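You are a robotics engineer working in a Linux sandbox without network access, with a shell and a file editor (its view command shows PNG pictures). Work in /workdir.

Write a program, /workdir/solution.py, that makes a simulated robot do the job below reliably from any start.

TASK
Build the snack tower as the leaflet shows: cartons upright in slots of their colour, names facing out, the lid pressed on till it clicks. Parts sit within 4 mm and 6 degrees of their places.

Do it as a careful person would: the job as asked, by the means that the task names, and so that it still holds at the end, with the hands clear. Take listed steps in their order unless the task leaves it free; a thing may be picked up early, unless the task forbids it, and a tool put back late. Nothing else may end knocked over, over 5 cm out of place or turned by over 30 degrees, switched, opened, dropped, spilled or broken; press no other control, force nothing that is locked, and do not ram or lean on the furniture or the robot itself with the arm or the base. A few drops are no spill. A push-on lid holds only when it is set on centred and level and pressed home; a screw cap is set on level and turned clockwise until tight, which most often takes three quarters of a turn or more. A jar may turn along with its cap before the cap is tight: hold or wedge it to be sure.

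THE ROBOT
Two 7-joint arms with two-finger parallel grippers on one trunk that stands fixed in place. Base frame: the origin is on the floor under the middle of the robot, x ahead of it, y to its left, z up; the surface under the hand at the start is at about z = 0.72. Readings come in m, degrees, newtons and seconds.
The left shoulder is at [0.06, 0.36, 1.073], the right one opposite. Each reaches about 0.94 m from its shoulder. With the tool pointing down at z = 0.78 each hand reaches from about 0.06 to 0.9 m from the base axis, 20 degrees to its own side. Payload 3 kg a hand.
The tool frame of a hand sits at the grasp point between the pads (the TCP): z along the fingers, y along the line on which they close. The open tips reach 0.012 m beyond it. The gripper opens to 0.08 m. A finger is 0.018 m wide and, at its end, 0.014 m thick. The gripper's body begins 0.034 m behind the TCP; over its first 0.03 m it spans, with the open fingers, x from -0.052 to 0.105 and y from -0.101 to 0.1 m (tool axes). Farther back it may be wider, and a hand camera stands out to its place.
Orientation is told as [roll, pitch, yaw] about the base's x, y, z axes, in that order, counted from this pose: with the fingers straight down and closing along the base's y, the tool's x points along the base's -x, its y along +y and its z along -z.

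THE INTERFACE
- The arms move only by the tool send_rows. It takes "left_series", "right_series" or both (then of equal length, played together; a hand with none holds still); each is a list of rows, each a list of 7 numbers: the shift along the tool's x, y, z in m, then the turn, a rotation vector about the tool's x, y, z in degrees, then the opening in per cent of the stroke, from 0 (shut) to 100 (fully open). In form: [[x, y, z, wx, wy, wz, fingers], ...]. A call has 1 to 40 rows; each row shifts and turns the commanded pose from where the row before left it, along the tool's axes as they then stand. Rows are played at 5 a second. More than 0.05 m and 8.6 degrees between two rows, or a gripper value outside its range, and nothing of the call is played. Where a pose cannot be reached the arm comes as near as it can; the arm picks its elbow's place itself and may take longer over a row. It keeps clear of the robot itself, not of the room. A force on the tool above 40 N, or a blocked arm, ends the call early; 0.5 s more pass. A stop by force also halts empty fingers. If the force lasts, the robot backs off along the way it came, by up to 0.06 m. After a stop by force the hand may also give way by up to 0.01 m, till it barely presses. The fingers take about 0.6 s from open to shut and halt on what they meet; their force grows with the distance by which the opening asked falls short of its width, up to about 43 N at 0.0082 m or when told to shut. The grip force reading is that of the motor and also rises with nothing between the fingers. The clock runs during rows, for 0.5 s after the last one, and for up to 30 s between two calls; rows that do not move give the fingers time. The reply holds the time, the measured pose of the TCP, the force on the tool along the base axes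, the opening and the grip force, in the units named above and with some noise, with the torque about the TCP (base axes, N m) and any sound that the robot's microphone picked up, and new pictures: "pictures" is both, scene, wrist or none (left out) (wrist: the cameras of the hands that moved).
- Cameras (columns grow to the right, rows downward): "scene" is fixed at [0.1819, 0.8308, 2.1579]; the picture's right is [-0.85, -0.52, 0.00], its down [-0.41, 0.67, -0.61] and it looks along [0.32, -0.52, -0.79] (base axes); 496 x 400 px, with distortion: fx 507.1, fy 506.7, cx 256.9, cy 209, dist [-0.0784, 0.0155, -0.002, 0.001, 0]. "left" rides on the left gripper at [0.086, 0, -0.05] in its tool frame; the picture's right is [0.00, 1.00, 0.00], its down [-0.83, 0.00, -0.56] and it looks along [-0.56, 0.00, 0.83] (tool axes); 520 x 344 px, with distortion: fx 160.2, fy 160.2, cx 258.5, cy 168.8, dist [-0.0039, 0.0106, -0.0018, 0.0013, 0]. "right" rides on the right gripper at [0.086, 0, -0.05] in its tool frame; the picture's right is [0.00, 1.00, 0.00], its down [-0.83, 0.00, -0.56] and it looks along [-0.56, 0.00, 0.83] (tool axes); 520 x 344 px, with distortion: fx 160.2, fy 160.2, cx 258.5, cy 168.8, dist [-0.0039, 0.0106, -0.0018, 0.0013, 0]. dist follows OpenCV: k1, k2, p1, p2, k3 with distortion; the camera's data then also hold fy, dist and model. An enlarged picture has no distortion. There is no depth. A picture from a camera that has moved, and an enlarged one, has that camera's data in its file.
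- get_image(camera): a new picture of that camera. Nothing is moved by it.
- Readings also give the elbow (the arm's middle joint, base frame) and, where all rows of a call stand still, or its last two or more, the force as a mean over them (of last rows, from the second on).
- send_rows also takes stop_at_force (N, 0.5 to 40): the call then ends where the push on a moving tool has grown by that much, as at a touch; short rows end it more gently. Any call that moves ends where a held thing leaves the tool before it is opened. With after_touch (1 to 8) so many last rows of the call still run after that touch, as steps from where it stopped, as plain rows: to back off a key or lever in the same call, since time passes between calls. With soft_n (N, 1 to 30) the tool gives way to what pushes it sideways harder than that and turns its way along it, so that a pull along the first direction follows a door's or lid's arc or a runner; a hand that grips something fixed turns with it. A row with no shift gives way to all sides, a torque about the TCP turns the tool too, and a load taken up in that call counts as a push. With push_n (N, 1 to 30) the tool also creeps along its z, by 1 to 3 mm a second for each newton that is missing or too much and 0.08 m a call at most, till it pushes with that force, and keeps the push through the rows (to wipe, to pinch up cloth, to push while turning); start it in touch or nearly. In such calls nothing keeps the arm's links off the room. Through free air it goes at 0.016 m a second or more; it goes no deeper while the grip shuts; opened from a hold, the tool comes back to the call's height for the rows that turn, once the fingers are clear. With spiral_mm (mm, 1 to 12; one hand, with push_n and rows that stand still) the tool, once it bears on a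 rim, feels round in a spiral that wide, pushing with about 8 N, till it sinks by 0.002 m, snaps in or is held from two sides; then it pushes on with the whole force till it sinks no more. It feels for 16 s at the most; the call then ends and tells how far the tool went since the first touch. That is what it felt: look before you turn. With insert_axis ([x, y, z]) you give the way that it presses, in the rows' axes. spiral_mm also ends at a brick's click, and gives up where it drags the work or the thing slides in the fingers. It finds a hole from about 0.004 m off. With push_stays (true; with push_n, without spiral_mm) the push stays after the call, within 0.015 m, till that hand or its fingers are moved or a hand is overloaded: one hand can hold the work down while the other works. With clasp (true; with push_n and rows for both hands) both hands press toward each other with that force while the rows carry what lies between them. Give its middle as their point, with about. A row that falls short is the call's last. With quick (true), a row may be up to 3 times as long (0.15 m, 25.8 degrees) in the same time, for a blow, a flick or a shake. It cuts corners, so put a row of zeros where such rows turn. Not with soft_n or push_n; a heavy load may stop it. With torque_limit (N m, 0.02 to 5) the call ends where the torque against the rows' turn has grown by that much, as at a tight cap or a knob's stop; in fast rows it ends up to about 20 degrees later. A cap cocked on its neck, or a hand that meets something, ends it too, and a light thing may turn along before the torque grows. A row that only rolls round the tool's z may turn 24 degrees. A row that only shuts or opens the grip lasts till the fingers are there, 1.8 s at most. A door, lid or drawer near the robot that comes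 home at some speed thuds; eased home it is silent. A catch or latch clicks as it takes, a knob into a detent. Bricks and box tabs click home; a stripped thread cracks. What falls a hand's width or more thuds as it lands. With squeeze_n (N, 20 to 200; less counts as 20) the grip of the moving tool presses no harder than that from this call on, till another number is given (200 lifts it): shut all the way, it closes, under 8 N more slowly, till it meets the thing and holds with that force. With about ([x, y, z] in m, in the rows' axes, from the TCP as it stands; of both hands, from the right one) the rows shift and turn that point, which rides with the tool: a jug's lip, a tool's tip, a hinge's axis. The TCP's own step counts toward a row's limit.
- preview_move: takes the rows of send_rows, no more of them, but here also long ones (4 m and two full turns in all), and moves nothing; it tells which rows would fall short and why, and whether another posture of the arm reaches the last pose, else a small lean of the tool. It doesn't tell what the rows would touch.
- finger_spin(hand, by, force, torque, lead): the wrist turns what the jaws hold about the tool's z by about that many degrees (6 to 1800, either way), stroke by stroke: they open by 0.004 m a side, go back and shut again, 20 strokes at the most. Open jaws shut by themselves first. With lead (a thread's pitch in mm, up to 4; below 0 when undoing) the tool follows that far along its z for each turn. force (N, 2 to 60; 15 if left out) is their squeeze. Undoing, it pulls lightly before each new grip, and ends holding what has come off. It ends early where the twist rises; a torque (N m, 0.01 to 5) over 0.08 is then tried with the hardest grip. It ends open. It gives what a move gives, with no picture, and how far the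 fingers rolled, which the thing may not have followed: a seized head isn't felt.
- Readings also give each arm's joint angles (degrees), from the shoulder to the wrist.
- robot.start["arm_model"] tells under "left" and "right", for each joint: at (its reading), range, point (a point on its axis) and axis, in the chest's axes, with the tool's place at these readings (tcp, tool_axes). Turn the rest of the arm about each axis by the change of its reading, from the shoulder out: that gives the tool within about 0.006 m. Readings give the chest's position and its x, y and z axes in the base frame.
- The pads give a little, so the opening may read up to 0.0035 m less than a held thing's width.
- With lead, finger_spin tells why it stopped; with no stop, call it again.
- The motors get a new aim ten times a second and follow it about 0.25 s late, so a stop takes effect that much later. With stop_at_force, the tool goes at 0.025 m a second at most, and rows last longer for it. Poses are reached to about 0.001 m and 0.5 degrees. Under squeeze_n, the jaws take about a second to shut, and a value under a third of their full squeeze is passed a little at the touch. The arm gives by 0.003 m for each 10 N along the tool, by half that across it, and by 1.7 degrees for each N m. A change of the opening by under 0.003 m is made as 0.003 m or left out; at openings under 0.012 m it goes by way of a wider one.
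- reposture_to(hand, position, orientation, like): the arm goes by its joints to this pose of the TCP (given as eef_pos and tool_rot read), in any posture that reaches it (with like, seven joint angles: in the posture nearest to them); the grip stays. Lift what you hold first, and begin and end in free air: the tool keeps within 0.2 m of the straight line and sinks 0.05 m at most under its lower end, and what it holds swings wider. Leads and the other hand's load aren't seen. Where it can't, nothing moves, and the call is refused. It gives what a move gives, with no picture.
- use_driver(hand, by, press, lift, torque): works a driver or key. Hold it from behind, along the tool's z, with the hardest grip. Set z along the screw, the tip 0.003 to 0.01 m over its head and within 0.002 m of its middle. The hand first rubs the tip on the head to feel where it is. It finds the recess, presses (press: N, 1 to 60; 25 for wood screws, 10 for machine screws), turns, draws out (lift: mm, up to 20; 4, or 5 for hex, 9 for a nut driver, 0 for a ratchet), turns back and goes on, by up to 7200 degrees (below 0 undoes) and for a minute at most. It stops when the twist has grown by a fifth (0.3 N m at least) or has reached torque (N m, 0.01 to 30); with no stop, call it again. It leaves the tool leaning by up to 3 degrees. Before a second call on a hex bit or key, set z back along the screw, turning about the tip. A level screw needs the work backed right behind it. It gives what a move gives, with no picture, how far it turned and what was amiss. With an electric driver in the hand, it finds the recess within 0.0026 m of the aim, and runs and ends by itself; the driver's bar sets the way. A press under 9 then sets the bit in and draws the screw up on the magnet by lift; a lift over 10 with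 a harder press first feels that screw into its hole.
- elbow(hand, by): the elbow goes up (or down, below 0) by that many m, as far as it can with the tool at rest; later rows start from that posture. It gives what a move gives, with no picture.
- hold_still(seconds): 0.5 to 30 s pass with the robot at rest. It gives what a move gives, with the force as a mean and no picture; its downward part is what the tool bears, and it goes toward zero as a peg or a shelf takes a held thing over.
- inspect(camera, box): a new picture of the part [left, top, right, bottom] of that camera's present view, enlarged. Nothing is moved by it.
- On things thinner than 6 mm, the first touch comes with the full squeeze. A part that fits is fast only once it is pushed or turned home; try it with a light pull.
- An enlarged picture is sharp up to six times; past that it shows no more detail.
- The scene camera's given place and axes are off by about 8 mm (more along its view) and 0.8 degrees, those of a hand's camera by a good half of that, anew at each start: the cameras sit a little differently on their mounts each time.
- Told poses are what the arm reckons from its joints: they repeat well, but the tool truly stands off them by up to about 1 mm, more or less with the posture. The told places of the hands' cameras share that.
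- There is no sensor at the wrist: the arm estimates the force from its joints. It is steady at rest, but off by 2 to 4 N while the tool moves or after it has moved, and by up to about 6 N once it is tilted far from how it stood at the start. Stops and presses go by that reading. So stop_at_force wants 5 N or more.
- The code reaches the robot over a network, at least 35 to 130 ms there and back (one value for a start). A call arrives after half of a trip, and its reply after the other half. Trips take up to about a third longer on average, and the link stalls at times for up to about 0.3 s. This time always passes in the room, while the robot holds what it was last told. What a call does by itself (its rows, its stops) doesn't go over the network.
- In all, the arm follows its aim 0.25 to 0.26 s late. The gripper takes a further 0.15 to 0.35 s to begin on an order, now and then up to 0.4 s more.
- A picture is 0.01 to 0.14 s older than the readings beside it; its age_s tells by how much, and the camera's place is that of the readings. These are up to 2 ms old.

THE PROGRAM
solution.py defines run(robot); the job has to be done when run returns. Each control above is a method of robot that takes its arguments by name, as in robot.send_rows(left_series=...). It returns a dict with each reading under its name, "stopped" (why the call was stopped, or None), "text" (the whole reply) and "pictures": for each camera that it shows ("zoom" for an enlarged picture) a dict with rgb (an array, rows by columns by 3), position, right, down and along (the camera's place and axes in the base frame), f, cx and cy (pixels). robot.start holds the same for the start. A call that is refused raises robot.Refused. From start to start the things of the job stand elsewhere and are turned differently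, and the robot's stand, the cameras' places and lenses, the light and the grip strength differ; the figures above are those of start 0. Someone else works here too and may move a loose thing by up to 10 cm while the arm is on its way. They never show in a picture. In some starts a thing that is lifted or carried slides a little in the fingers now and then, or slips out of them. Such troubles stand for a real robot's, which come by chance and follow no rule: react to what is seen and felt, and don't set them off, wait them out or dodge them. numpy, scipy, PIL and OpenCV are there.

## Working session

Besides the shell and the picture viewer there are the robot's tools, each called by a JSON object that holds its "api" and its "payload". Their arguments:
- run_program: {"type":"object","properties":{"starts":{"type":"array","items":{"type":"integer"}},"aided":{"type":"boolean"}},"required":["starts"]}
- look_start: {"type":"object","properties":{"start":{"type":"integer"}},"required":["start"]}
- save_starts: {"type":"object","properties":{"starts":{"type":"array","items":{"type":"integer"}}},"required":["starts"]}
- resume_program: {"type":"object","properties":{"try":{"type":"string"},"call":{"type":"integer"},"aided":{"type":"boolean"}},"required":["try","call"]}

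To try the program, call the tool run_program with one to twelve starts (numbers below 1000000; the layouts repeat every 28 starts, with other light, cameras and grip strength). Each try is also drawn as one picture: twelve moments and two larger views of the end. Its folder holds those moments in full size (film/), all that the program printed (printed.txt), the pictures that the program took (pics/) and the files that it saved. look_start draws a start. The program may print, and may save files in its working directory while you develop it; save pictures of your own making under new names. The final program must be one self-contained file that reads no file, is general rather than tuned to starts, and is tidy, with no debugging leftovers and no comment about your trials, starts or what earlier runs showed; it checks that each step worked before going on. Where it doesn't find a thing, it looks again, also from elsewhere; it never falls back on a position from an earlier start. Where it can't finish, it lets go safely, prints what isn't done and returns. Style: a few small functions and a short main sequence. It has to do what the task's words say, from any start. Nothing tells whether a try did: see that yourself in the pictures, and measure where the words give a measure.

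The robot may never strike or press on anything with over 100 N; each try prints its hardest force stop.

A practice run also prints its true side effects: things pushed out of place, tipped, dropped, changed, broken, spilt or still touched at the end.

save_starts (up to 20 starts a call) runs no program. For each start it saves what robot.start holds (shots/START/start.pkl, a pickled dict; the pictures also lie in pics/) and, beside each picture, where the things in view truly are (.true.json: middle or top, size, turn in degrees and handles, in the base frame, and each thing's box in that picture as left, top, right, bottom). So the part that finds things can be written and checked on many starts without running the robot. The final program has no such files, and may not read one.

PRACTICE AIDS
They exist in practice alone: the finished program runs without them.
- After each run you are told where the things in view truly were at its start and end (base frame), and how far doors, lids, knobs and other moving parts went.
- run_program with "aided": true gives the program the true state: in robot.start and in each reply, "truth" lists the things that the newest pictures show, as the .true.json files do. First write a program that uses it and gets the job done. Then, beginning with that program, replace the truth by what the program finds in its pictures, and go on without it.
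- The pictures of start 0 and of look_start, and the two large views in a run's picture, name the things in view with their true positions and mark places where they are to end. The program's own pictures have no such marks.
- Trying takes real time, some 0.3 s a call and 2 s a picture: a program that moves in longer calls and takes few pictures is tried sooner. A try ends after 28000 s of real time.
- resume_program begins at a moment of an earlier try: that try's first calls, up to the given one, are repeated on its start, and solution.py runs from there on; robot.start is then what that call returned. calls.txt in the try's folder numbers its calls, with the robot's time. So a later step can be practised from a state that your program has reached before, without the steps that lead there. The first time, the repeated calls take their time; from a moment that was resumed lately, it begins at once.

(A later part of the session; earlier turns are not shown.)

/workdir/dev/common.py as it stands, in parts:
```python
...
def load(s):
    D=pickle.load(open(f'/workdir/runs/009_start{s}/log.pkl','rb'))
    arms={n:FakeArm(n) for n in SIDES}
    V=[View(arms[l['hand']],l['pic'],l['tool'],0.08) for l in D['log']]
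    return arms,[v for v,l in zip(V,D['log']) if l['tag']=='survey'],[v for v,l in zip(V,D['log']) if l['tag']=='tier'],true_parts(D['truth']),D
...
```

```bash
cd /workdir && cat src/60_job.py; cat dev/trace.py; cat dev/lg.sh; cat dev/drop_test.py
```

```text
# ---------------------------------------------------------------- the job

HOVER = 0.045
OVERVIEW = [(0.52, 0.28, 0), (0.6, 0.06, 0), (0.75, 0.08, -150), (0.8, 0.3, -180)]  # x, y, yaw of the left hand
ANYTHING = [(frame(), (4, 4, 0, 0.99))]  # the space in which things on the table may be
IN_HAND = np.array([0.002, 0.001, 0.004, 0.01, 0.06, 0.03])
SUNK = np.array([0.0003, 0.001, 0.005, 0.01, 0.005, 0.03])  # a flat part shows either that it sank in the fingers
SWUNG = np.array([0.002, 0.001, 0.0005, 0.01, 0.04, 0.03])  # or, once a touch has told its height, that it swung
IN_SEAT = np.array([0.002, 0.002, 0.0005, 0.02, 0.02, 0.08])
TRIES = [(0, 0), (0, 0), (0.002, 0), (-0.002, 0), (0, 0.002), (0, -0.002), (0.004, 0), (-0.004, 0)]


class Job:
    def __init__(self, robot):
        self.arms = {side: Arm(robot, name) for name, side in SIDES.items()}
        self.scene = None

    def solids(self, *but):
        return self.scene.solids(*but) if self.scene else ANYTHING

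    def call_up(self, side):
        """The arm of that side, with the other one out of its way."""
        other = self.arms[-side]
        if apart(other.aim, other.home)[0] > 0.02:
            other.travel(other.home, self.solids())
        return self.arms[side]

    # ------------------------------------------------------------ looking

    def overview(self, shift=0.0):
        views = []
        for side in sorted(self.arms, key=lambda side: -apart(self.arms[side].aim, self.arms[side].home)[0]):
            arm = self.call_up(side)
            if arm.aim[2, 3] < 0.99:
                arm.travel(within_reach(side, [raised(arm.aim, 0.99 - arm.aim[2, 3])])[0], self.solids())
            arm.opening = 0.08
            for x, y, yaw in OVERVIEW:
                arm.travel(frame(x - abs(shift) / 2, side * (y + shift), 1.04, side * yaw) @ DOWN, ANYTHING)
                views.append(arm.look())
            arm.grey = table_grey(views[-len(OVERVIEW):]) if arm.grey is None else arm.grey
        return views

    def calibrate(self, views):
        """Finds the large tier, and by it how the cameras truly sit."""
        arms = list(self.arms.values())
        for tier, _ in candidates(views, "large tier", 5, []):
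            if fit(views, tier, [], scope=0.008, arms=arms) > 0.5:
                return tier
            for arm in arms:
                arm.mount = np.eye(4)
        return None

    def first_survey(self):
        views, parts = [], []
        for shift in (0, 0.08, -0.08):
            views += self.overview(shift)
            if parts or (parts := [tier] if (tier := self.calibrate(views)) else []):
                if not complete(views, parts):
                    break
        else:
            raise Stuck("not found: " + ", ".join(complete(views, parts) if parts else ["large tier"]))
        self.scene = Scene(parts)
        tier = self.scene.one("large tier")
        parts.append(Part("stand", raised(self.scene.one("topper").pose, -0.006)))
        for side in (views[-1].arm.side, -views[-1].arm.side):
            arm = self.call_up(side)
            for yaw in (-140, -60, 20):
                pose = frame(*tier.pose[:2, 3], 0.94, side * yaw) @ DOWN @ frame(x=-0.03)
                pose = within_reach(side, [pose], 0.01)[0]
                if clearance(side, pose[None], arm.balls(), self.solids())[0] > 0.02:
                    arm.travel(pose, self.solids())
                    views.append(arm.look())
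        if fit(views, tier, solids_of(parts, tier), arms=list(self.arms.values())) < 0.6:
            self.survey()
        else:
            face_bow(views, tier, solids_of(parts, tier))
            if self.update(views):
                self.survey()

    def update(self, views):
        """Measures every part anew, and searches for those that have left their places; names the missing."""
        scene, parts = self.scene, self.scene.parts
        if not self.confirm(views, scene.one("large tier")):
            raise Stuck("the large tier has gone")
        parts[:] = [part for part in parts if part.kind not in STEPS or (
            self.confirm(views, part) if part.seat is None else not self.likeness(views, part)[0] < 0.3)]
        missing = complete(views, parts)
        for topper in scene.loose(["topper"]):
            scene.one("stand").pose = upright(topper.pose, TABLE)
        for part in scene.loose(CARTONS):
            read_name(views, part, solids_of(parts))
        return missing

    def survey(self):
        views = []
        for shift in (0, 0.08, -0.08):
            views += self.overview(shift)
            if not (missing := self.update(views)):
                return
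        raise Stuck("not found: " + ", ".join(missing))

    def likeness(self, views, part, slack=ON_TABLE, scope=0.003):
        """How well the views bear out the part about where it was, and the pose that they show."""
        trial = copy(part)
        return match(views, trial, solids_of(self.scene.parts, part), slack, scope), trial.pose

    def confirm(self, views, part, least=0.5):
        """Whether the part is still about where it was; if so, its pose is refined."""
        share, pose = self.likeness(views, part, LEANING if part.kind == "topper" else ON_TABLE)
        if share > 0.55:
            self.scene.shift(part, pose)
        return not share <= least

    def check_around(self, view, *but):
        """Raises Surprise if a part near the hand is not where it was."""
        for part in self.scene.loose(ORDER[:-1]):
            if part not in but and apart(part.pose, view.told)[0] < 0.33:
                if self.likeness([view], part, ON_TABLE / 5, 0.002)[0] < 0.25:
                    raise Surprise(f"a {part.kind} is not where it was")

    def vantage(self, arm, poses, points, otherwise):
        """Of the poses that the arm can take, the first from which it sees most of the points."""
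        poses, solids = np.array(poses), self.solids(arm.load)
        poses = poses[np.isfinite(strain(arm.side, poses)) & (clearance(arm.side, poses, arm.balls(), solids) > 0.012)]
        seen = []
        for pose in poses:
            load = Part(arm.load.kind, pose @ inv(arm.hold)).solids() if arm.load else []
            seen.append(arm.view_from(pose).shows(points, solids + load).mean())
        return next((pose for pose, share in zip(poses, seen) if share >= 0.8 * max(seen)), otherwise)

    def looks_at(self, arm, part, pose):
        """The view of the part from this pose; for the flat topper, views from both sides of it."""
        views = []
        for aside in (0.045, -0.045) if part.kind == "topper" else ():
            poses = [raised(pose, rise) @ frame(y=aside) for rise in (0, 0.03, 0.06)]
            arm.travel(self.vantage(arm, poses, part.pose[None, :3, 3] + 0.11 * UP, pose), self.solids())
            views.append(arm.look())
        arm.travel(pose, self.solids())
        return views or [arm.look()]

    def study(self, part):
        """Reads a carton's faces from close by."""
        width, depth, _, height = SHAPES[part.kind][0]
        face = np.array(list(product((-0.3 * width, 0.3 * width), [-depth / 2], (0.25 * height, 0.6 * height))))
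        for turn in (0, 180) * 2:
            side = 1 if part.pose[1, 3] > -0.05 else -1
            arm, pose = self.call_up(side), part.pose @ frame(yaw=turn)
            poses = [pose @ frame(x, -out, z, 90 + yaw) @ DOWN for z in (0.14, 0.18, 0.24) for out in (0.03, 0.08)
                     for x in (0, -0.05, 0.05) for yaw in (0, 50, -50)]
            arm.travel(self.vantage(arm, poses, apply(pose, face), arm.aim), self.solids())
            view = arm.look()
            if not self.confirm([view], part):
                raise Surprise(f"a {part.kind} is not where it was")
            if read_name([view], part, self.solids()):
                return
        raise Stuck(f"the name on a {part.kind} carton can't be read")

    # ------------------------------------------------------------ handling

    def reach_for(self, move):
        """Comes over the part, measures it once more and goes down around it."""
        arm, part = self.call_up(move.grip.side), move.part
        arm.opening = move.grip.width + PICK_PLAY * (part.kind != "large tier")
        views = self.looks_at(arm, part, raised(part.pose @ move.grip.hold, HOVER))
        if not self.confirm(views, part):
            raise Surprise(f"the {part.kind} is not where it was")
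        self.check_around(views[-1], part)
        goal = part.pose @ move.grip.hold
        arm.slide(raised(goal, HOVER))
        if not arm.slide(goal, 0.005, stop_at_force=8):
            arm.slide(raised(arm.aim, HOVER))
            raise Surprise(f"the hand met something on its way to the {part.kind}")
        return arm

    def slide_tier(self, move):
        """Spreads the fingers in the large tier's socket and draws it over the table."""
        arm, tier = self.reach_for(move), move.part
        arm.fingers(0.012, squeeze_n=200)
        arm.slide(move.end @ move.grip.hold, 0.005, stop_at_force=25)
        arm.fingers(0)
        tier.pose = upright(arm.pose() @ inv(move.grip.hold), TABLE)
        arm.slide(raised(arm.aim, 0.09))
        if not fit([arm.look()], tier, solids_of(self.scene.parts, tier), scope=0.007) > 0.6:
            raise Surprise("the large tier did not follow")

    def take(self, move):
        arm, part, hold = self.reach_for(move), move.part, move.grip.hold
        arm.grasp(part.kind, move.grip.width)
        if part.kind in BOXES and arm.gap() < move.grip.width - 0.003:  # the fingers have turned it square
            hold = frame(*hold[:3, 3], -wrap(yaw_of(hold @ DOWN), 90)) @ frame(*-hold[:3, 3]) @ hold
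        arm.load, arm.hold, arm.way_back = part, hold, move._replace(end=part.pose)
        if not arm.holds():
            raise Surprise(f"the fingers missed the {part.kind}")
        return arm

    def measure_load(self, arm, slack=SUNK):
        """Looks how the part sits in the fingers."""
        part, view = arm.load, arm.look()
        if not arm.holds():
            raise Surprise(f"the {part.kind} slipped out")
        slack = slack if part.kind in (*CARTONS, "topper") else IN_HAND
        if fit([view], part, solids_of(self.scene.parts, part), slack, 0.005, upright(arm.pose() @ DOWN, arm.pose()[2, 3]),
               give=0.001 * (part.kind in CARTONS)) > 0.55:
            arm.hold = inv(part.pose) @ arm.pose()
        part.pose = arm.pose() @ inv(arm.hold)
        return view

    def put_down(self, arm, move, wary=True):
        """Stands the part on the table."""
        part, goal = move.part, move.end @ move.grip.hold
        arm.travel(raised(goal, 0.03), self.solids(part))
        view = self.measure_load(arm)
        if wary:
            self.check_around(view, part)
        end = upright(goal @ inv(arm.hold), move.end[2, 3])
        arm.slide(raised(end @ arm.hold, 0.025))
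        arm.slide(raised(end @ arm.hold, -0.0005), 0.004, stop_at_force=6)
        self.let_go(arm, move.grip.width + PICK_PLAY)
        part.pose = upright(part.pose, move.end[2, 3])
        if not self.confirm([arm.look()], part) and wary:
            raise Surprise(f"the {part.kind} does not stand where it was set down")

    def bring(self, arm, move):
        """Carries the part over its seat, and measures both."""
        part = move.part
        holder, depth = self.scene.one(STEPS[part.kind][0]), STEPS[part.kind][2]
        pose = raised(move.end @ arm.hold, SHAPES[part.kind][0][3] + 0.008 if part.kind in CARTONS else depth + 0.035)
        if part.kind in ("small tier", "lid"):  # they hide what is under them
            poses = [frame(yaw=turn) @ frame(x=out) @ frame(yaw=-turn) @ raised(pose, rise) for out in (0, 0.09, 0.13)
                     for rise in (0, 0.03) for turn in range(0, 360, 30) if out or not turn]
            pose = self.vantage(arm, poses, apply(holder.pose, outline(holder)[0][:, 0]), pose)
        arm.travel(pose, self.solids(part))
        if not self.confirm([self.measure_load(arm)], holder, 0.35):
            raise Surprise(f"the {holder.kind} is not where it was")

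    def insert(self, arm, holder, seat, depth):
        """Lowers the part into its seat by feel; returns how much it stops short."""
        part = arm.load
        goal = holder.pose @ seat @ arm.hold
        arm.travel(raised(goal, max(arm.aim[2, 3] - goal[2, 3], depth + 0.008)), self.solids(part))
        arm.slide(raised(goal, depth + 0.015), 0.005, stop_at_force=8)
        for attempt, (x, y) in enumerate(TRIES):
            view = self.measure_load(arm, SWUNG if attempt else SUNK)
            if part.kind == "topper":
                self.confirm([view], holder)
            goal = holder.pose @ seat @ frame(x, y) @ arm.hold
            arm.slide(raised(goal, depth + 0.005), 0.005, stop_at_force=8)
            arm.slide(raised(goal, {"lid": 0.001, "topper": -0.002}.get(part.kind, 0)), 0.003, stop_at_force=6)
            short = arm.pose()[2, 3] - goal[2, 3]
            if short < max(depth - 0.005, 0.0045):
                return short
            arm.hold = raised(arm.hold, short - depth + 0.0005)
            arm.slide(raised(arm.aim, 0.008))
        raise Surprise(f"the {part.kind} did not go in")

    def press(self, arm, goal):
        """Presses the lid harder and harder till it clicks."""
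        rest, arm.heard = arm.force(), ""
        for depth in np.arange(0, 0.016, 0.001):
            arm.play([raised(goal, -depth)] * 2)
            if "snap" in arm.heard or arm.force() - rest > 31:
                break
        arm.slide(goal)
        if "snap" not in arm.heard:
            raise Stuck("the lid did not click")

    def put_in(self, arm, move):
        """Sets the part into its seat in the tower, and looks whether it sits right."""
        part, grip = move.part, move.grip
        holder_kind, seats, depth = STEPS[part.kind]
        holder = self.scene.one(holder_kind)
        seat = inv(holder.pose) @ move.end
        self.bring(arm, move)
        short = self.insert(arm, holder, seat, depth)
        if not arm.holds():
            raise Surprise(f"the {part.kind} slipped out")
        if part.kind == "lid":
            self.press(arm, holder.pose @ seat @ arm.hold)
        elif short > 0.002:  # it sticks half way: let it sink by itself, and set it straight
            arm.fingers(grip.width + RELEASE_PLAY)
            arm.slide(holder.pose @ seat @ grip.hold, 0.004, stop_at_force=6)
            arm.grasp(part.kind, grip.width)
        self.let_go(arm, grip.width + RELEASE_PLAY)
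        part.pose, part.seat = holder.pose @ seats[move.seat], move.seat
        share, pose = self.likeness(self.looks_at(arm, part, arm.aim), part, IN_SEAT)
        off, angle = apart(part.pose, pose)
        if share < 0.4 or off > 0.004 or angle > 6:
            raise Surprise(f"the {part.kind} does not sit right")

    def let_go(self, arm, opening):
        arm.load.pose = arm.pose() @ inv(arm.hold)
        arm.load = None
        arm.fingers(opening)
        arm.slide(raised(arm.aim, HOVER), 0.01)

    def carry_out(self, move):
        if move.cost == np.inf:
            raise Stuck("no way to grip the next part")
        arm = self.take(move)
        (self.put_down if move.seat is None else self.put_in)(arm, move)

    def empty_hands(self):
        """Stands what a hand still holds back where it came from."""
        for arm in self.arms.values():
            if arm.load and arm.holds():
                self.put_down(arm, arm.way_back, wary=False)
            arm.load = None

    # ------------------------------------------------------------ the steps

    def place_tier(self):
        move, in_way = self.scene.tier_move()
        for part in in_way:
            self.carry_out(self.scene.aside(part, None, move.end, move.part.solids()))
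        if move.part:
            self.slide_tier(move)

    def fill(self, kind):
        while self.scene.open_seats(kind):
            for part in self.scene.loose([kind]):
                if not part.read:
                    self.study(part)
            self.carry_out(self.scene.rescue(kind) or self.scene.next_move(kind))

    def build(self):
        """Takes the leaflet's steps; after a surprise it looks at everything anew and goes on."""
        for attempt in range(10):
            try:
                if attempt:
                    self.empty_hands()
                    self.survey()
                if len(self.scene.built()) == 1:
                    self.place_tier()
                for kind in STEPS:
                    self.fill(kind)
                return
            except Surprise as surprise:
                print("Looking again:", surprise)
        raise Stuck("too much went wrong")

    def withdraw(self):
        self.empty_hands()
        for arm in self.arms.values():
            arm.travel(arm.home, self.solids())

    def undone(self):
        seated = [part.kind for part in self.scene.built()] if self.scene else []
        return [kind for kind, (_, seats, _) in STEPS.items() if seated.count(kind) < len(seats)]


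def run(robot):
    job = Job(robot)
    try:
        job.first_survey()
        job.build()
    except (Stuck, Surprise) as reason:
        print("Stopped:", reason)
    job.withdraw()
    print("Not in place: " + ", ".join(job.undone()) if job.undone() else "The tower is built.")


# ======== development logger
import pickle, time, traceback
_F=open('log.txt','w');_V=[];_T={};_R=[None]
_KIND={'large':'large tier','yellow':'yellow','green':'green','gold':'column','small':'small tier','purple':'purple','round':'lid','pink':'topper'}
def _log(*a): print('%6.1f'%_R[0].clock,*a,file=_F,flush=True)
def _p(P):
    t=np.degrees(np.arccos(np.clip(abs(P[2,2]),0,1)))
    return '(%.4f %.4f %.4f y%.1f t%.1f)'%(*P[:3,3],yaw_of(P),t)
def _d(a,b):
    s=inv(a)@b;return '[%.1f %.1f %.1f | %.1f %.1f %.1f]'%(*(s[:3,3]*1000),*Rotation.from_matrix(s[:3,:3]).as_rotvec(degrees=True))
class _Robot:
    def __init__(s,r): s.r=r;s.Refused=r.Refused;s.start=r.start;s.clock=0;s.truth=None;s.n=0;s.seen=[];s.pos={n:np.zeros(3) for n in SIDES}
    def __getattr__(s,k):
        def call(**kw):
            r=getattr(s.r,k)(**kw);s.clock=r.get('clock',s.clock);s.n+=1
            s.pos={n:r.get(n+'_eef_pos',s.pos[n]) for n in SIDES}
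            if r.get('truth'):
                s.truth=r['truth'];job=_T.get('job')
                for t in s.truth:
                    if t['name'].split()[0] not in _KIND: continue
                    c=np.array(t['centre']);old=[o for n,o in s.seen if n==t['name']]
                    if not old or min(np.linalg.norm(c-o) for o in old)>.004:
                        s.seen.append((t['name'],c))
                        if s.n>18 and c[2]<.79 and min(np.linalg.norm(np.array(r.get(n+'_eef_pos',s.pos[n]))-c) for n in SIDES)>.1 and (c[2]<.765 or t.get('tilt')):
                            _log('MOVED call',s.n,t['name'],t['centre'],t['yaw'],'tilt',t.get('tilt'))
            if k=='elbow': _log('    elbow',kw['hand'],r[kw['hand']+'_elbow'],r[kw['hand']+'_joint angles'])
            if k=='reposture_to': _log('REPOSTURE',kw['hand'],r['stopped'])
            if k=='send_rows':
                n='left' if 'left_series' in kw else 'right'
                if r[n+'_joint angles'][3]<34: _log('    STRETCHED',n,r[n+'_joint angles'])
                if r['stopped'] or r.get('heard') or abs(np.array(r[n+'_ft_force'])).max()>6: _log('    !call',s.n,n,'stopped:',r['stopped'],'heard:',r.get('heard'),'F',r[n+'_ft_force'],r[n+'_eef_pos'],'gap',r[n+'_finger_gap'])
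            return r
        return call
_look=Arm.look
def _look2(self,*a,**k):
    v=_look(self,*a,**k);v.n=len(_V)
    _V.append(dict(arm=self.name,rgb=v.rgb.astype(np.uint8),told=v.told,focal=v.focal,middle=v.middle,tool=self.pose(),gap=self.gap(),mount=self.mount,truth=_R[0].truth,call=_R[0].n,
        parts=[(p.kind,p.pose,p.seat) for p in _T['job'].scene.parts] if _T['job'].scene else []))
    _log('  view',v.n,'call',_R[0].n,self.name,_p(self.pose()@DOWN),'gap',self.gap(),'elb %.0f'%(1000*np.linalg.norm(posture(self.side,self.pose())[1]-self.reply[self.name+'_elbow'])),'aimerr',_d(self.aim,self.pose()));return v
Arm.look=_look2
def _err(part):
    tr=''
    if _R[0].truth and part.kind in ORDER:
        c=apply(part.pose,np.array([[0,-.009*(part.kind=='large tier'),(SHAPES[part.kind][-1][3] if part.kind!='topper' else .109)/2]]))[0]
        T=[t for t in _R[0].truth if _KIND.get(t['name'].split()[0])==part.kind]
        if T: t=min(T,key=lambda t:np.linalg.norm(t['centre']-c));tr='ERR %s yaw %.0f tilt %s'%(((c-t['centre'])*1000).round(1),wrap(yaw_of(part.pose)-t['yaw']),t.get('tilt'))
    return tr
_fit=fit
def fit(views,part,others,*a,**k):
    before=part.pose;r=_fit(views,part,others,*a,**k);who=[f.name for f in traceback.extract_stack(limit=5)[:-1] if f.name not in('match','likeness','<listcomp>')][-1]
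    if who=='check_around' and not r<.4 or len(views)>3 and r>.65 and who in('find','confirm','update'): return r
    _log('    fit',who,part.kind,'%.2f'%r,_d(before,part.pose),_err(part));return r
_col=coloured
def coloured(views,points,colour,solids):
    r=_col(views,points,colour,solids)
    if r<.6 and len(points)==28: _log('    colour',colour,'%.2f'%r,len(views))
    return r
def _wrap(name):
    f=getattr(Job,name)
    def g(self,*a,**k):
        _T['job']=self;m=[x for x in a if isinstance(x,Move) and x.part]
        _log(name,*(['%s cost %.1f side %d tilt %.0f w%.0f'%(m[0].part.kind,m[0].cost,m[0].grip.side,np.degrees(np.arccos(min(1,-m[0].grip.hold[2,2]))),m[0].grip.width*1000),_p(m[0].part.pose),'->',m[0].seat,_p(m[0].end)] if m and name in('take','slide_tier') else []),'call',_R[0].n)
        try: return f(self,*a,**k)
        except (Surprise,Stuck) as e:
            if not getattr(e,'told',0): e.told=1;_log('RAISED',type(e).__name__,e)
            raise
    setattr(Job,name,g)
for _n in 'first_survey survey take slide_tier put_in put_down study press empty_hands withdraw'.split(): _wrap(_n)
_ml=Job.measure_load
def _ml2(self,arm,*a,**k):
    h=arm.hold;v=_ml(self,arm,*a,**k);part=arm.load;P=arm.pose()@inv(arm.hold)
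    _log('    hold change',_d(inv(h),inv(arm.hold)),_err(Part(part.kind,P)));return v
Job.measure_load=_ml2
_run=run
def run(robot):
    _R[0]=_Robot(robot);t=time.time()
    try: _run(_R[0])
    except Exception: _log(traceback.format_exc());print(traceback.format_exc()[-600:])
    print('real %.0fs cpu %.0fs views %d'%(time.time()-t,time.process_time(),len(_V)))
    for v in _V: v['rgb']=cv2.imencode('.jpg',v['rgb'],[1,97,cv2.IMWRITE_JPEG_SAMPLING_FACTOR,cv2.IMWRITE_JPEG_SAMPLING_FACTOR_444])[1]
    pickle.dump(dict(views=_V,grey={a.name:a.grey for a in _T['job'].arms.values()},mount={a.name:a.mount for a in _T['job'].arms.values()}),open('log.pkl','wb'))
#!/bin/bash
# compact log between two times: lg.sh run t0 t1
awk -v a=$2 -v b=$3 '$1>=a&&$1<=b' /workdir/runs/$1/log.txt | grep -v 'view .* 1.0[34].*gap 0.0[78]\|MOVED.*0\.[89][0-9]*\]\|^ *[0-9.]* put_in\| elbow ' | sed 's/ aimerr.*//; s/stopped in row \([0-9]*\) ([a-z]* hand): \(.\{22\}\).*heard/row \1 \2 heard/; s/^ *\([0-9]*\)\.[0-9] */\1 /; s/ tilt 0$//; s/hold change/hold/; s/fit //; s/heard: None //;s/stopped: //' | cut -c1-${4:-125} | awk '/ view /{printf "%s v%s c%s e%s ",$1,$3,$5,$NF;next}{$1="";print}'
def _run(robot):
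    job=Job(robot);job.first_survey();sc=job.scene;rng=np.random.default_rng(int(sc.one('lid').pose[0,3]*1e4))
    for kind,sign in(('purple',1),('purple',-1),('yellow',rng.choice([-1,1])),('green',rng.choice([-1,1])),('column',1),('topper',1)):
        ms=[best_move(p,[raised(p.pose,.08)],sc.solids(p)) for p in sc.loose([kind])]
        m=cheapest(ms)
        if m.cost==np.inf: continue
        try:
            arm=job.take(m);arm.slide(raised(arm.aim,.09 if kind!='topper' else .05))
            P=m.part.pose;Q=raised(P,.09 if kind!='topper' else .05)@frame(z=.07)@frame(roll=22*sign)@frame(z=-.07)
            arm.slide(Q@arm.hold);arm.load=None;arm.fingers(.06);arm.slide(raised(arm.aim,.05))
        except Surprise as e:
            print(e)
            for a in job.arms.values(): a.load=None
        sc.parts.remove(m.part)
    job.overview()
    truth={}
    for v in _V[-8:]:
        for t in v['truth']:
            if t['name'].split()[0] in _KIND and (t.get('tilt') or 0)>5: truth[t['name'],tuple(t['centre'])]=t
    for t in truth.values():
        print(t['name'],t['centre'],t['yaw'],t['tilt'],t['size'])
        side=1 if t['centre'][1]>-.05 else -1;arm=job.call_up(side)
        poses=[frame(*t['centre'][:2],z,yaw)@frame(x=out,pitch=-pitch)@DOWN for z in(.84,.88,.93) for pitch,out in((30,.03),(0,-.02)) for yaw in (0,60,-60,120,-120,180)]
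        arm.travel(job.vantage(arm,poses,np.array([t['centre']])+.01*UP,arm.aim),job.solids());v=arm.look()
        u=v.project(np.array([t['centre']]))[0]
        p=robot.inspect(camera=arm.name,box=[int(x) for x in np.clip([u[0]-90,u[1]-60,u[0]+90,u[1]+60],0,[520,344,520,344])])['pictures']['zoom']
        _V.append(dict(_V[-1],rgb=p['rgb'],told=View(arm,p,arm.pose(),.08).told,focal=p['f'],middle=np.array([p['cx'],p['cy']])))
```

```bash
cd /workdir && dev/lg.sh 025_start38 265 330 160; ls runs | tail -30; cat dev/crop.py dev/sheet.py dev/lv.py dev/common.py dev/ed.py
```

```text
270 v35 c123 e17  confirm green 0.93 [0.8 1.3 0.0 | 0.0 0.0 -0.2] ERR [ 1.5 -1.6 0. ] yaw -0
279 v36 c128 e52  measure_load green 0.97 [-0.2 0.8 -2.4 | -0.1 0.1 0.3] ERR [-2.3 -1.3 -1.4] yaw 1
 hold [-0.2 0.8 -2.4 | -0.1 0.1 0.3] ERR [-2.3 -1.3 -1.4] yaw 1
 confirm large tier 0.88 [0.1 -1.5 0.0 | 0.0 0.0 0.2] ERR [ 0. -0.8 -0. ] yaw 0
284 v37 c131 e51  measure_load green 1.00 [-0.1 -0.3 -0.1 | -0.3 0.0 0.1] ERR [-2. -1.4 -2.2] yaw 0 tilt 1
 hold [-0.1 -0.3 -0.1 | -0.3 0.0 0.1] ERR [-2. -1.4 -2.2] yaw 0 tilt 1
 !call 133 left row 7 the force on the tool F [0.2, 2.0, 0.2] [0.7634, -0.0069, 0.8159] gap 0.0192
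288 v38 c135 e52  measure_load green 0.94 [-3.8 -0.0 -0.2 | 0.0 0.6 -0.1] ERR [ 2.3 -1.3 2.5] yaw 0 tilt 2
 hold [-3.8 -0.0 -0.2 | 0.0 0.6 -0.1] ERR [ 2.3 -1.3 2.5] yaw 0 tilt 2
 !call 137 left row 5 the force on the tool F [0.9, -0.8, 1.1] [0.7611, -0.0053, 0.8154] gap 0.0192
292 v39 c139 e53  measure_load green 0.95 [-4.0 0.4 -0.3 | 0.2 1.3 -0.2] ERR [ 4.3 -2. 3.1] yaw -0 tilt 1
 hold [-4.0 0.4 -0.3 | 0.2 1.3 -0.2] ERR [ 4.3 -2. 3.1] yaw -0 tilt 1
 !call 141 left row 5 the force on the tool F [-0.4, -0.2, 0.5] [0.7569, -0.0048, 0.8168] gap 0.0192
296 v40 c143 e53  measure_load green 0.95 [0.9 0.2 0.1 | 0.1 -0.5 -0.3] ERR [ 4.5 -2.1 0.9] yaw 0 tilt 5
 hold [0.9 0.2 0.1 | 0.1 -0.5 -0.3] ERR [ 4.5 -2.1 0.9] yaw 0 tilt 5
 !call 145 left row 5 the force on the tool F [0.0, 0.5, -0.5] [0.7608, -0.0056, 0.8165] gap 0.0192
299 v41 c147 e52  measure_load green 0.83 [-3.1 0.3 0.2 | 0.3 1.3 -0.1] ERR [ 7.5 -2.9 2. ] yaw -0 tilt 5
 hold [-3.1 0.3 0.2 | 0.3 1.3 -0.1] ERR [ 7.5 -2.9 2. ] yaw -0 tilt 5
 !call 149 left row 5 the force on the tool F [-0.6, 0.8, 0.1] [0.7567, -0.006, 0.8161] gap 0.0192
303 v42 c151 e51  measure_load green 0.89 [0.9 -0.1 -0.2 | -0.2 -1.0 0.4] ERR [ 7.5 -2.9 0.8] yaw 0 tilt 7
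 hold [0.9 -0.1 -0.2 | -0.2 -1.0 0.4] ERR [ 7.5 -2.9 0.8] yaw 0 tilt 7
 !call 153 left row 4 the force on the tool F [-0.7, -1.8, 1.3] [0.7568, -0.0036, 0.8162] gap 0.0192
307 v43 c155 e52  measure_load green 0.96 [0.0 0.6 0.0 | 0.1 -0.5 -1.0] ERR [ 7.5 -2.8 1.9] yaw -1 tilt 6
 hold [0.0 0.6 0.0 | 0.1 -0.5 -1.0] ERR [ 7.5 -2.8 1.9] yaw -1 tilt 6
 !call 157 left row 5 the force on the tool F [-0.8, 0.2, -1.4] [0.7532, -0.0041, 0.8164] gap 0.0192
311 v44 c159 e53  measure_load green 0.96 [3.7 0.3 0.1 | 0.3 -1.7 -0.0] ERR [ 5.8 -2.2 1.6] yaw -1 tilt 6
 hold [3.7 0.3 0.1 | 0.3 -1.7 -0.0] ERR [ 5.8 -2.2 1.6] yaw -1 tilt 6
 !call 161 left row 6 the force on the tool F [-1.2, -0.4, -0.9] [0.7616, -0.0052, 0.8159] gap 0.0192
 RAISED Surprise the green did not go in
 empty_hands call 162
 put_down call 162
319 v45 c164 e12  measure_load green 0.82 [0.0 0.4 0.7 | 0.4 -0.0 0.1] ERR [1.8 5.4 2.1] yaw -1 tilt 5
 hold [0.0 0.4 0.7 | 0.4 -0.0 0.1] ERR [1.8 5.4 2.1] yaw -1 tilt 5
 !call 166 left row 8 the force on the tool F [0.3, 0.8, 1.1] [0.7245, 0.1765, 0.7971] gap 0.0192
326 v46 c169 e12  confirm green 0.65 [-0.4 -2.3 0.0 | 0.0 0.0 3.1] ERR [0.5 7.9 0. ] yaw 2
 survey call 169
016_start1
016_start2
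016_start3
016_start5
016_start6
016_start7
017_start1
018_start1
019_start1
020_start3
021_start29
021_start35
022_start0
022_start10
022_start12
022_start3
023_start10
024_start10
025_start28
025_start30
025_start31
025_start32
025_start33
025_start34
025_start36
025_start37
025_start38
025_start39
025_start40
025_start41
from lv import *
# crop.py scale w h cols run:view[:cx:cy] ...
sc,w,h,n=float(sys.argv[1]),int(sys.argv[2]),int(sys.argv[3]),int(sys.argv[4]);ims=[];C={}
for a in sys.argv[5:]:
    r,i,*c=a.split(':');V=C.get(r) or C.setdefault(r,logged(r));v=V[int(i)];c=[int(x) for x in c] or [260,170]
    im=overlay(v,v.parts,sc);x0=int(np.clip(c[0]-w/2,0,520-w)*sc);y0=int(np.clip(c[1]-h/2,0,347-h)*sc)
    im=im[y0:y0+int(h*sc),x0:x0+int(w*sc)].copy();cv2.putText(im,r[4:]+':'+i,(5,15),0,.5,(255,0,0),2);ims.append(im)
while len(ims)%n: ims.append(ims[0]*0)
cv2.imwrite('/workdir/o.png',np.vstack([np.hstack(ims[i:i+n]) for i in range(0,len(ims),n)]))
from lv import *
# sheet.py w cols run:view ...
w,n=int(sys.argv[1]),int(sys.argv[2]);C={};ims=[]
for a in sys.argv[3:]:
    r,i=a.split(':');V=C.get(r) or C.setdefault(r,logged(r));im=cv2.resize(V[int(i)].rgb[...,::-1].astype(np.uint8),(w,w*2//3),interpolation=cv2.INTER_AREA)
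    cv2.putText(im,r[9:]+':'+i,(5,15),0,.5,(255,0,0),2);ims.append(im)
while len(ims)%n: ims.append(ims[0]*0)
cv2.imwrite('/workdir/o.png',np.vstack([np.hstack(ims[i:i+n]) for i in range(0,len(ims),n)]))
# load logged views
from common import *
def logged(run):
    D=pickle.load(open(f'/workdir/runs/{run}/log.pkl','rb'))
    arms={n:FakeArm(n) for n in SIDES}
    for n in arms: arms[n].mount=D['mount'][n];arms[n].grey=D['grey'][n]
    V=[]
    for v in D['views']:
        t=v['told'];rgb=cv2.imdecode(v['rgb'],1)
        pic=dict(rgb=rgb,f=v['focal'],cx=v['middle'][0],cy=v['middle'][1],position=t[:3,3],right=t[:3,0],down=t[:3,1],along=t[:3,2])
        w=View(arms[v['arm']],pic,v['tool'],v['gap']);w.tool=v['tool'];w.gap=v['gap'];w.truth=v['truth'];w.call=v['call']
        w.parts=[]
        for k,p,s in v['parts']:
            q=Part(k,p);q.seat=s;w.parts.append(q)
        V.append(w)
    return V
if __name__=='__main__':
    V=logged(sys.argv[1]);sc=float(sys.argv[2]);ims=[]
    for i in sys.argv[3:]:
        v=V[int(i)];im=overlay(v,v.parts,sc);cv2.putText(im,i,(5,20),0,.7,(255,0,0),2);ims.append(im)
    n=1 if len(ims)==1 else 2
    while len(ims)%n: ims.append(ims[0]*0)
    cv2.imwrite('/workdir/o.png',np.vstack([np.hstack(ims[i:i+n]) for i in range(0,len(ims),n)]))
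import pickle,glob,sys,time
for f in sorted(glob.glob('/workdir/src/[1-5]*.py')): exec(compile(open(f).read(),f,'exec'))
KIND={'large':'large tier','yellow':'yellow','green':'green','gold':'column','small':'small tier','purple':'purple','round':'lid','pink':'topper'}
STARTS=[1,2,3,5,6,7,8,9,10,11,12,13]
class FakeArm:
    def __init__(s,n): s.name=n;s.mount=np.eye(4);s.side=SIDES[n];s.grey=np.ones(3)
def true_parts(T):
    P=[]
    for t in T:
        k=KIND.get(t['name'].split()[0])
        if not k: continue
        p=frame(*t['centre'][:2],t['centre'][2]-t['size'][2]/2 if t['centre'][2]>0.775 else TABLE,t['yaw'])
        if k=='large tier': p=p@frame(y=0.009)
        P.append(Part(k,p))
    return P
def load(s):
    D=pickle.load(open(f'/workdir/runs/009_start{s}/log.pkl','rb'))
    arms={n:FakeArm(n) for n in SIDES}
    V=[View(arms[l['hand']],l['pic'],l['tool'],0.08) for l in D['log']]
    return arms,[v for v,l in zip(V,D['log']) if l['tag']=='survey'],[v for v,l in zip(V,D['log']) if l['tag']=='tier'],true_parts(D['truth']),D
def overlay(view,parts,scale=2,others=None):
    im=cv2.resize(view.rgb[...,::-1].astype(np.uint8),None,fx=scale,fy=scale,interpolation=cv2.INTER_CUBIC)
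    for p in parts:
        if p.kind=='leaflet': continue
        S=apply(p.pose,outline(p,(inv(p.pose)@view.camera())[:3,3])[0][:,0])
        S=S[view.shows(S,solids_of(parts) if others is None else others+p.solids())]
        for u in view.project(S): cv2.circle(im,tuple(np.round((u+.5)*scale-.5).astype(int)),1,(0,0,255),-1)
    return im
COL={'yellow':(0,200,255),'green':(0,140,0),'purple':(200,60,160),'column':(0,120,180),'topper':(150,100,255),'rack':(0,0,255)}
def draw(parts,scale=620,label=''):
    im=np.full((int(.62*scale),int(.92*scale),3),255,np.uint8)
    for p in parts:
        for pose,(w,d,b,t) in p.solids():
            X=np.array([(i*w/2,j*d/2,z) for i in(1,-1) for j in(1,-1) for z in(b,t)]) if d else ring(w/2,t)[:,0]
            X=apply(pose,X);U=cv2.convexHull(np.int32(np.c_[(.37-X[:,1])*scale,(1.05-X[:,0])*scale]))
            cv2.polylines(im,[U],True,COL.get(p.kind,(90,90,90)),2 if p.seat is None else 1)
    cv2.putText(im,label,(5,20),0,.6,(0,0,0),1);cv2.rectangle(im,(0,0),im.shape[1::-1],(0,0,0),2)
    return im
def sub(f,a,b):
    f='/workdir/'+f;s=open(f).read();assert s.count(a)==1,(f,a,s.count(a));open(f,'w').write(s.replace(a,b))
def between(f,a,b,new):
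    f='/workdir/'+f;s=open(f).read();i=s.index(a);j=s.index(b,i+1) if b else len(s);open(f,'w').write(s[:i]+new+s[j:])
G,V,F,R,A,P,J,T=['src/10_geometry.py','src/20_vision.py','src/25_find.py','src/30_reach.py','src/40_arm.py','src/50_plan.py','src/60_job.py','dev/trace.py']
```

View /workdir/start0/pics/000_scene.png

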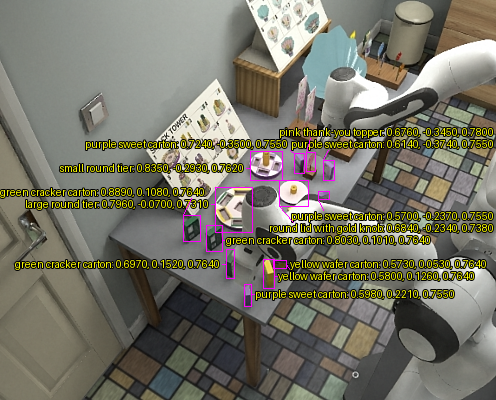

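```bash
cd /workdir && for r in 022_start0 022_start3 022_start10 022_start12; do echo == $r; cat runs/$r/printed.txt | head -20; done; python3 - <<'E'
import pickle,numpy as np
D=pickle.load(open('/workdir/dev/art.pkl','rb'))
print(type(D), [(k,np.shape(v)) for k,v in D.items()] if isinstance(D,dict) else len(D))
E
ls dev
```

```text
== 022_start0
green cracker carton [0.65, 0.144, 0.753] -97.0 53 [0.052, 0.02, 0.088]
gold square column [0.667, 0.007, 0.738] 153.0 90 [0.036, 0.036, 0.103]
purple sweet carton [0.624, 0.174, 0.739] -171.0 90 [0.038, 0.016, 0.07]
pink thank-you topper [0.698, -0.346, 0.791] -92.0 90 [0.062, 0.005, 0.109]
real 267s cpu 15s views 37
== 022_start3
green cracker carton [0.665, 0.053, 0.73] 24.0 90 [0.052, 0.02, 0.088]
yellow wafer carton [0.647, -0.156, 0.73] 48.0 90 [0.052, 0.02, 0.088]
gold square column [0.525, -0.164, 0.738] -93.0 90 [0.036, 0.036, 0.103]
purple sweet carton [0.854, -0.265, 0.739] -155.0 90 [0.038, 0.016, 0.07]
purple sweet carton [0.751, -0.243, 0.728] -17.0 90 [0.038, 0.016, 0.07]
pink thank-you topper [0.599, -0.397, 0.749] -89.0 90 [0.062, 0.005, 0.109]
real 277s cpu 15s views 41
== 022_start10
the fingers missed the green
the fingers missed the column
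the fingers missed the topper
yellow wafer carton [0.632, 0.129, 0.73] -97.0 90 [0.052, 0.02, 0.088]
real 221s cpu 14s views 31
== 022_start12
a purple is not where it was
yellow wafer carton [0.487, -0.234, 0.739] -178.0 90 [0.052, 0.02, 0.088]
green cracker carton [0.715, 0.239, 0.739] 71.0 81 [0.052, 0.02, 0.088]
gold square column [0.704, 0.076, 0.76] 49.0 90 [0.036, 0.036, 0.103]
purple sweet carton [0.647, 0.222, 0.728] -81.0 90 [0.038, 0.016, 0.07]
purple sweet carton [0.773, -0.195, 0.728] 43.0 90 [0.038, 0.016, 0.07]
purple sweet carton [0.54, -0.273, 0.728] -154.0 90 [0.038, 0.016, 0.07]
real 253s cpu 15s views 41
<class 'dict'> [(('green', 1), (50, 30, 3)), (('yellow', 1), (50, 30, 3)), (('purple', 1), (50, 30, 3)), (('yellow', 0), (50, 30, 3)), (('green', 0), (50, 30, 3)), (('purple', 0), (50, 30, 3))]
art.pkl
collect.py
common.py
crop.py
drop_test.py
ed.py
faces.pkl
faces2.pkl
geo.py
hand.py
lg.sh
lv.py
mkworlds.py
mounts.pkl
plan_test.py
sheet.py
showsurvey.py
t_art.py
t_art2.py
t_art3.py
t_cal.py
t_cal2.py
t_cam.py
t_cam2.py
t_col.py
t_det.py
t_face.py
t_face2.py
t_fail.py
t_hand.py
t_inhand.py
t_inhand2.py
t_inhand3.py
t_map.py
t_rack.py
t_rough.py
t_share.py
t_share2.py
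t_top.py
trace.py
worlds.pkl
```

```bash
cd /workdir/dev && export OMP_NUM_THREADS=1 && python3 sheet.py 330 4 022_start0:29 022_start0:31 022_start0:33 022_start0:35 022_start3:29 022_start3:31 022_start3:33 022_start3:35 022_start3:37 022_start3:39 022_start12:29 022_start12:31 022_start12:33 022_start12:35 022_start12:37 022_start12:39 && python3 - <<'E'
import pickle,numpy as np,cv2
D=pickle.load(open('/workdir/dev/art.pkl','rb'))
ims=[cv2.resize(np.uint8(np.clip(D[k,s]*(1 if D[k,s].max()>5 else 110),0,255))[...,::-1],(150,250),interpolation=cv2.INTER_NEAREST) for k in('yellow','green','purple') for s in(1,0)]
cv2.imwrite('/workdir/o2.png',np.hstack(ims))
E
```

```text
(no output)
```

View /workdir/o.png

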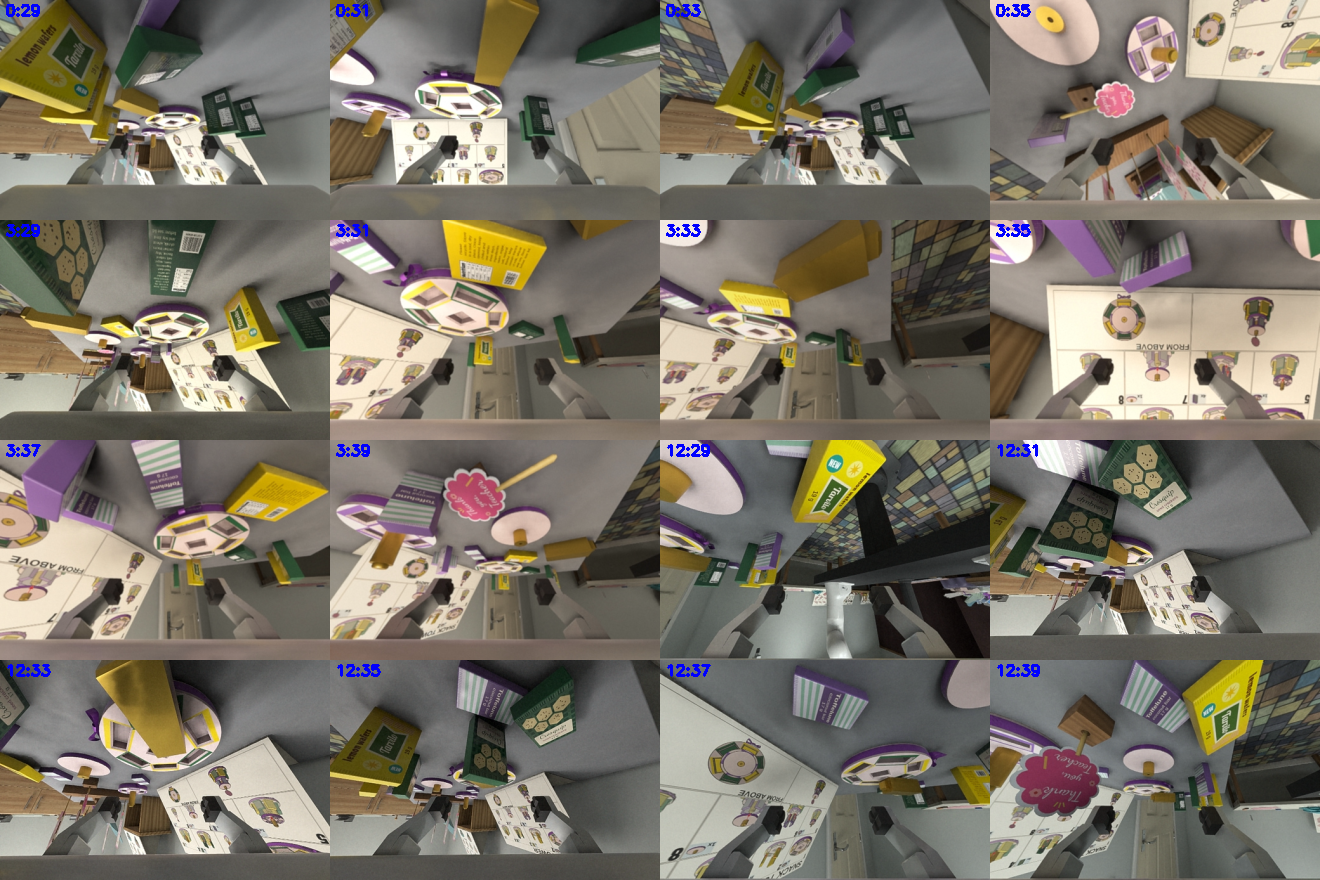

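View /workdir/o2.png

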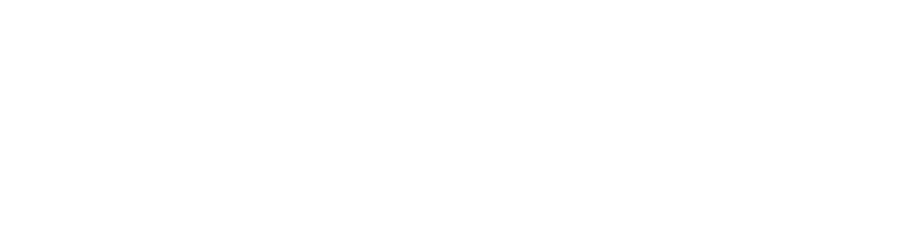

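```bash
cd /workdir/dev && cat t_art.py | head -40; python3 - <<'E'
import pickle,numpy as np,cv2
D=pickle.load(open('/workdir/dev/art.pkl','rb'))
print({k:(v.min(),v.max()) for k,v in D.items()})
ims=[cv2.resize(np.uint8(np.clip(np.exp(D[k,s])-18,0,255))[...,::-1],(150,250),interpolation=cv2.INTER_NEAREST) for k in('yellow','green','purple') for s in(1,0)]
cv2.imwrite('/workdir/o2.png',np.hstack(ims))
E
```

```text
from lv import *
RUNS='021_start29 021_start35 016_start2 016_start7 016_start3 016_start5 016_start6 015_start12'.split()
def face(kind,nx,ny,m=0.04):
    w,d,_,h=SHAPES[kind][0]
    return np.array([((u-.5)*w,-d/2,(1-v)*h) for v in m+(1-2*m)*(np.arange(ny)+.5)/ny for u in m+(1-2*m)*(np.arange(nx)+.5)/nx])
def samples(nx,ny):
    for r in RUNS:
        V=logged(r)
        for n,v in enumerate(V):
            if not v.parts: continue
            T=true_parts(v.truth);S=solids_of(v.parts)
            for p in v.parts:
                if p.kind in CARTONS and p.seat is None and abs(p.pose[2,3]-TABLE)<1e-4:
                    t=min([t for t in T if t.kind==p.kind],key=lambda t:apart(t.pose,p.pose)[0],default=None)
                    if t is None or apart(t.pose,p.pose)[0]>.003: continue
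                    P=p.pose@frame(yaw=180*(apart(t.pose,p.pose)[1]>90))
                    yield r,n,v,p,P,S
if __name__=='__main__':
    A={}
    for r,n,v,p,P,S in samples(1,1):
        for b in (0,1):
            X=apply(P@frame(yaw=180*b),face(p.kind,30,50,0))
            if v.shows(X[::7],S).all():
                U=v.project(X);area=cv2.contourArea(cv2.convexHull(np.float32(U)))
                if area>900:
                    c=np.log(v.sample(U)/v.arm.grey*100+15);A.setdefault((p.kind,b),[]).append(c)
    ims=[]
    for k in sorted(A):
        m=np.mean(A[k],0);print(k,len(A[k]))
        ims.append(cv2.resize(np.clip((np.exp(m)-15)*1.7,0,255).reshape(50,30,3)[...,::-1].astype(np.uint8),None,fx=5,fy=5,interpolation=cv2.INTER_NEAREST))
    pickle.dump({k:np.mean(A[k],0).reshape(50,30,3) for k in A},open('art.pkl','wb'))
    cv2.imwrite('/workdir/o.png',np.hstack(ims))
{('green', 1): (np.float32(3.5068064), np.float32(4.8532457)), ('yellow', 1): (np.float32(3.196499), np.float32(4.916832)), ('purple', 1): (np.float32(4.0538344), np.float32(4.839032)), ('yellow', 0): (np.float32(3.1166613), np.float32(4.9755654)), ('green', 0): (np.float32(3.675566), np.float32(4.6964025)), ('purple', 0): (np.float32(4.0141926), np.float32(4.8440657))}
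```

View /workdir/o2.png

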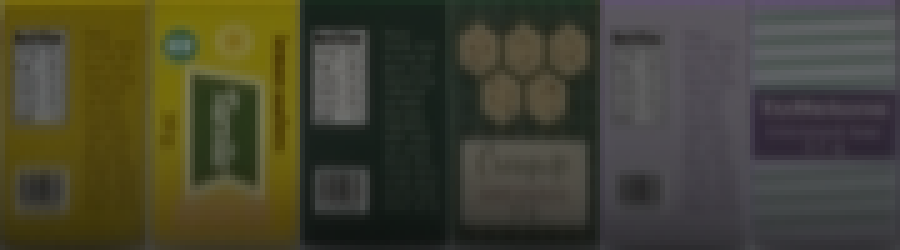

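```bash
cd /workdir/runs && for r in 01[0-9]_* 02[01]_* 025_*; do [ -f $r/log.txt ] && awk -v r=$r '/ take /{n++;k=$3} /left the tool|no longer|slipped|lost/{if(last!=n)printf "%s take#%d %s t=%s | ",r,n,k,$1; last=n}' $r/log.txt; done | fold -w 200; echo; grep -h 'stopped: ' 025_start32/log.txt | head -3 | cut -c1-260
```

```text
016_start2 take#1 yellow t=101.4 | 021_start29 take#8 column t=445.8 | 021_start29 take#15 purple t=693.2 | 021_start29 take#16 purple t=756.1 | 025_start32 take#1 yellow t=94.3 | 025_start34 take#5 g
reen t=255.1 | 025_start36 take#15 lid t=511.3 | 025_start38 take#1 yellow t=101.9 | 
  94.3     !call 40 left stopped: stopped in row 7 (left hand): the held thing left the tool; the commanded pose is now the measured one heard: None F [0.4, 0.0, 0.7] [0.6083, 0.1582, 0.9185] gap 0.0461
```

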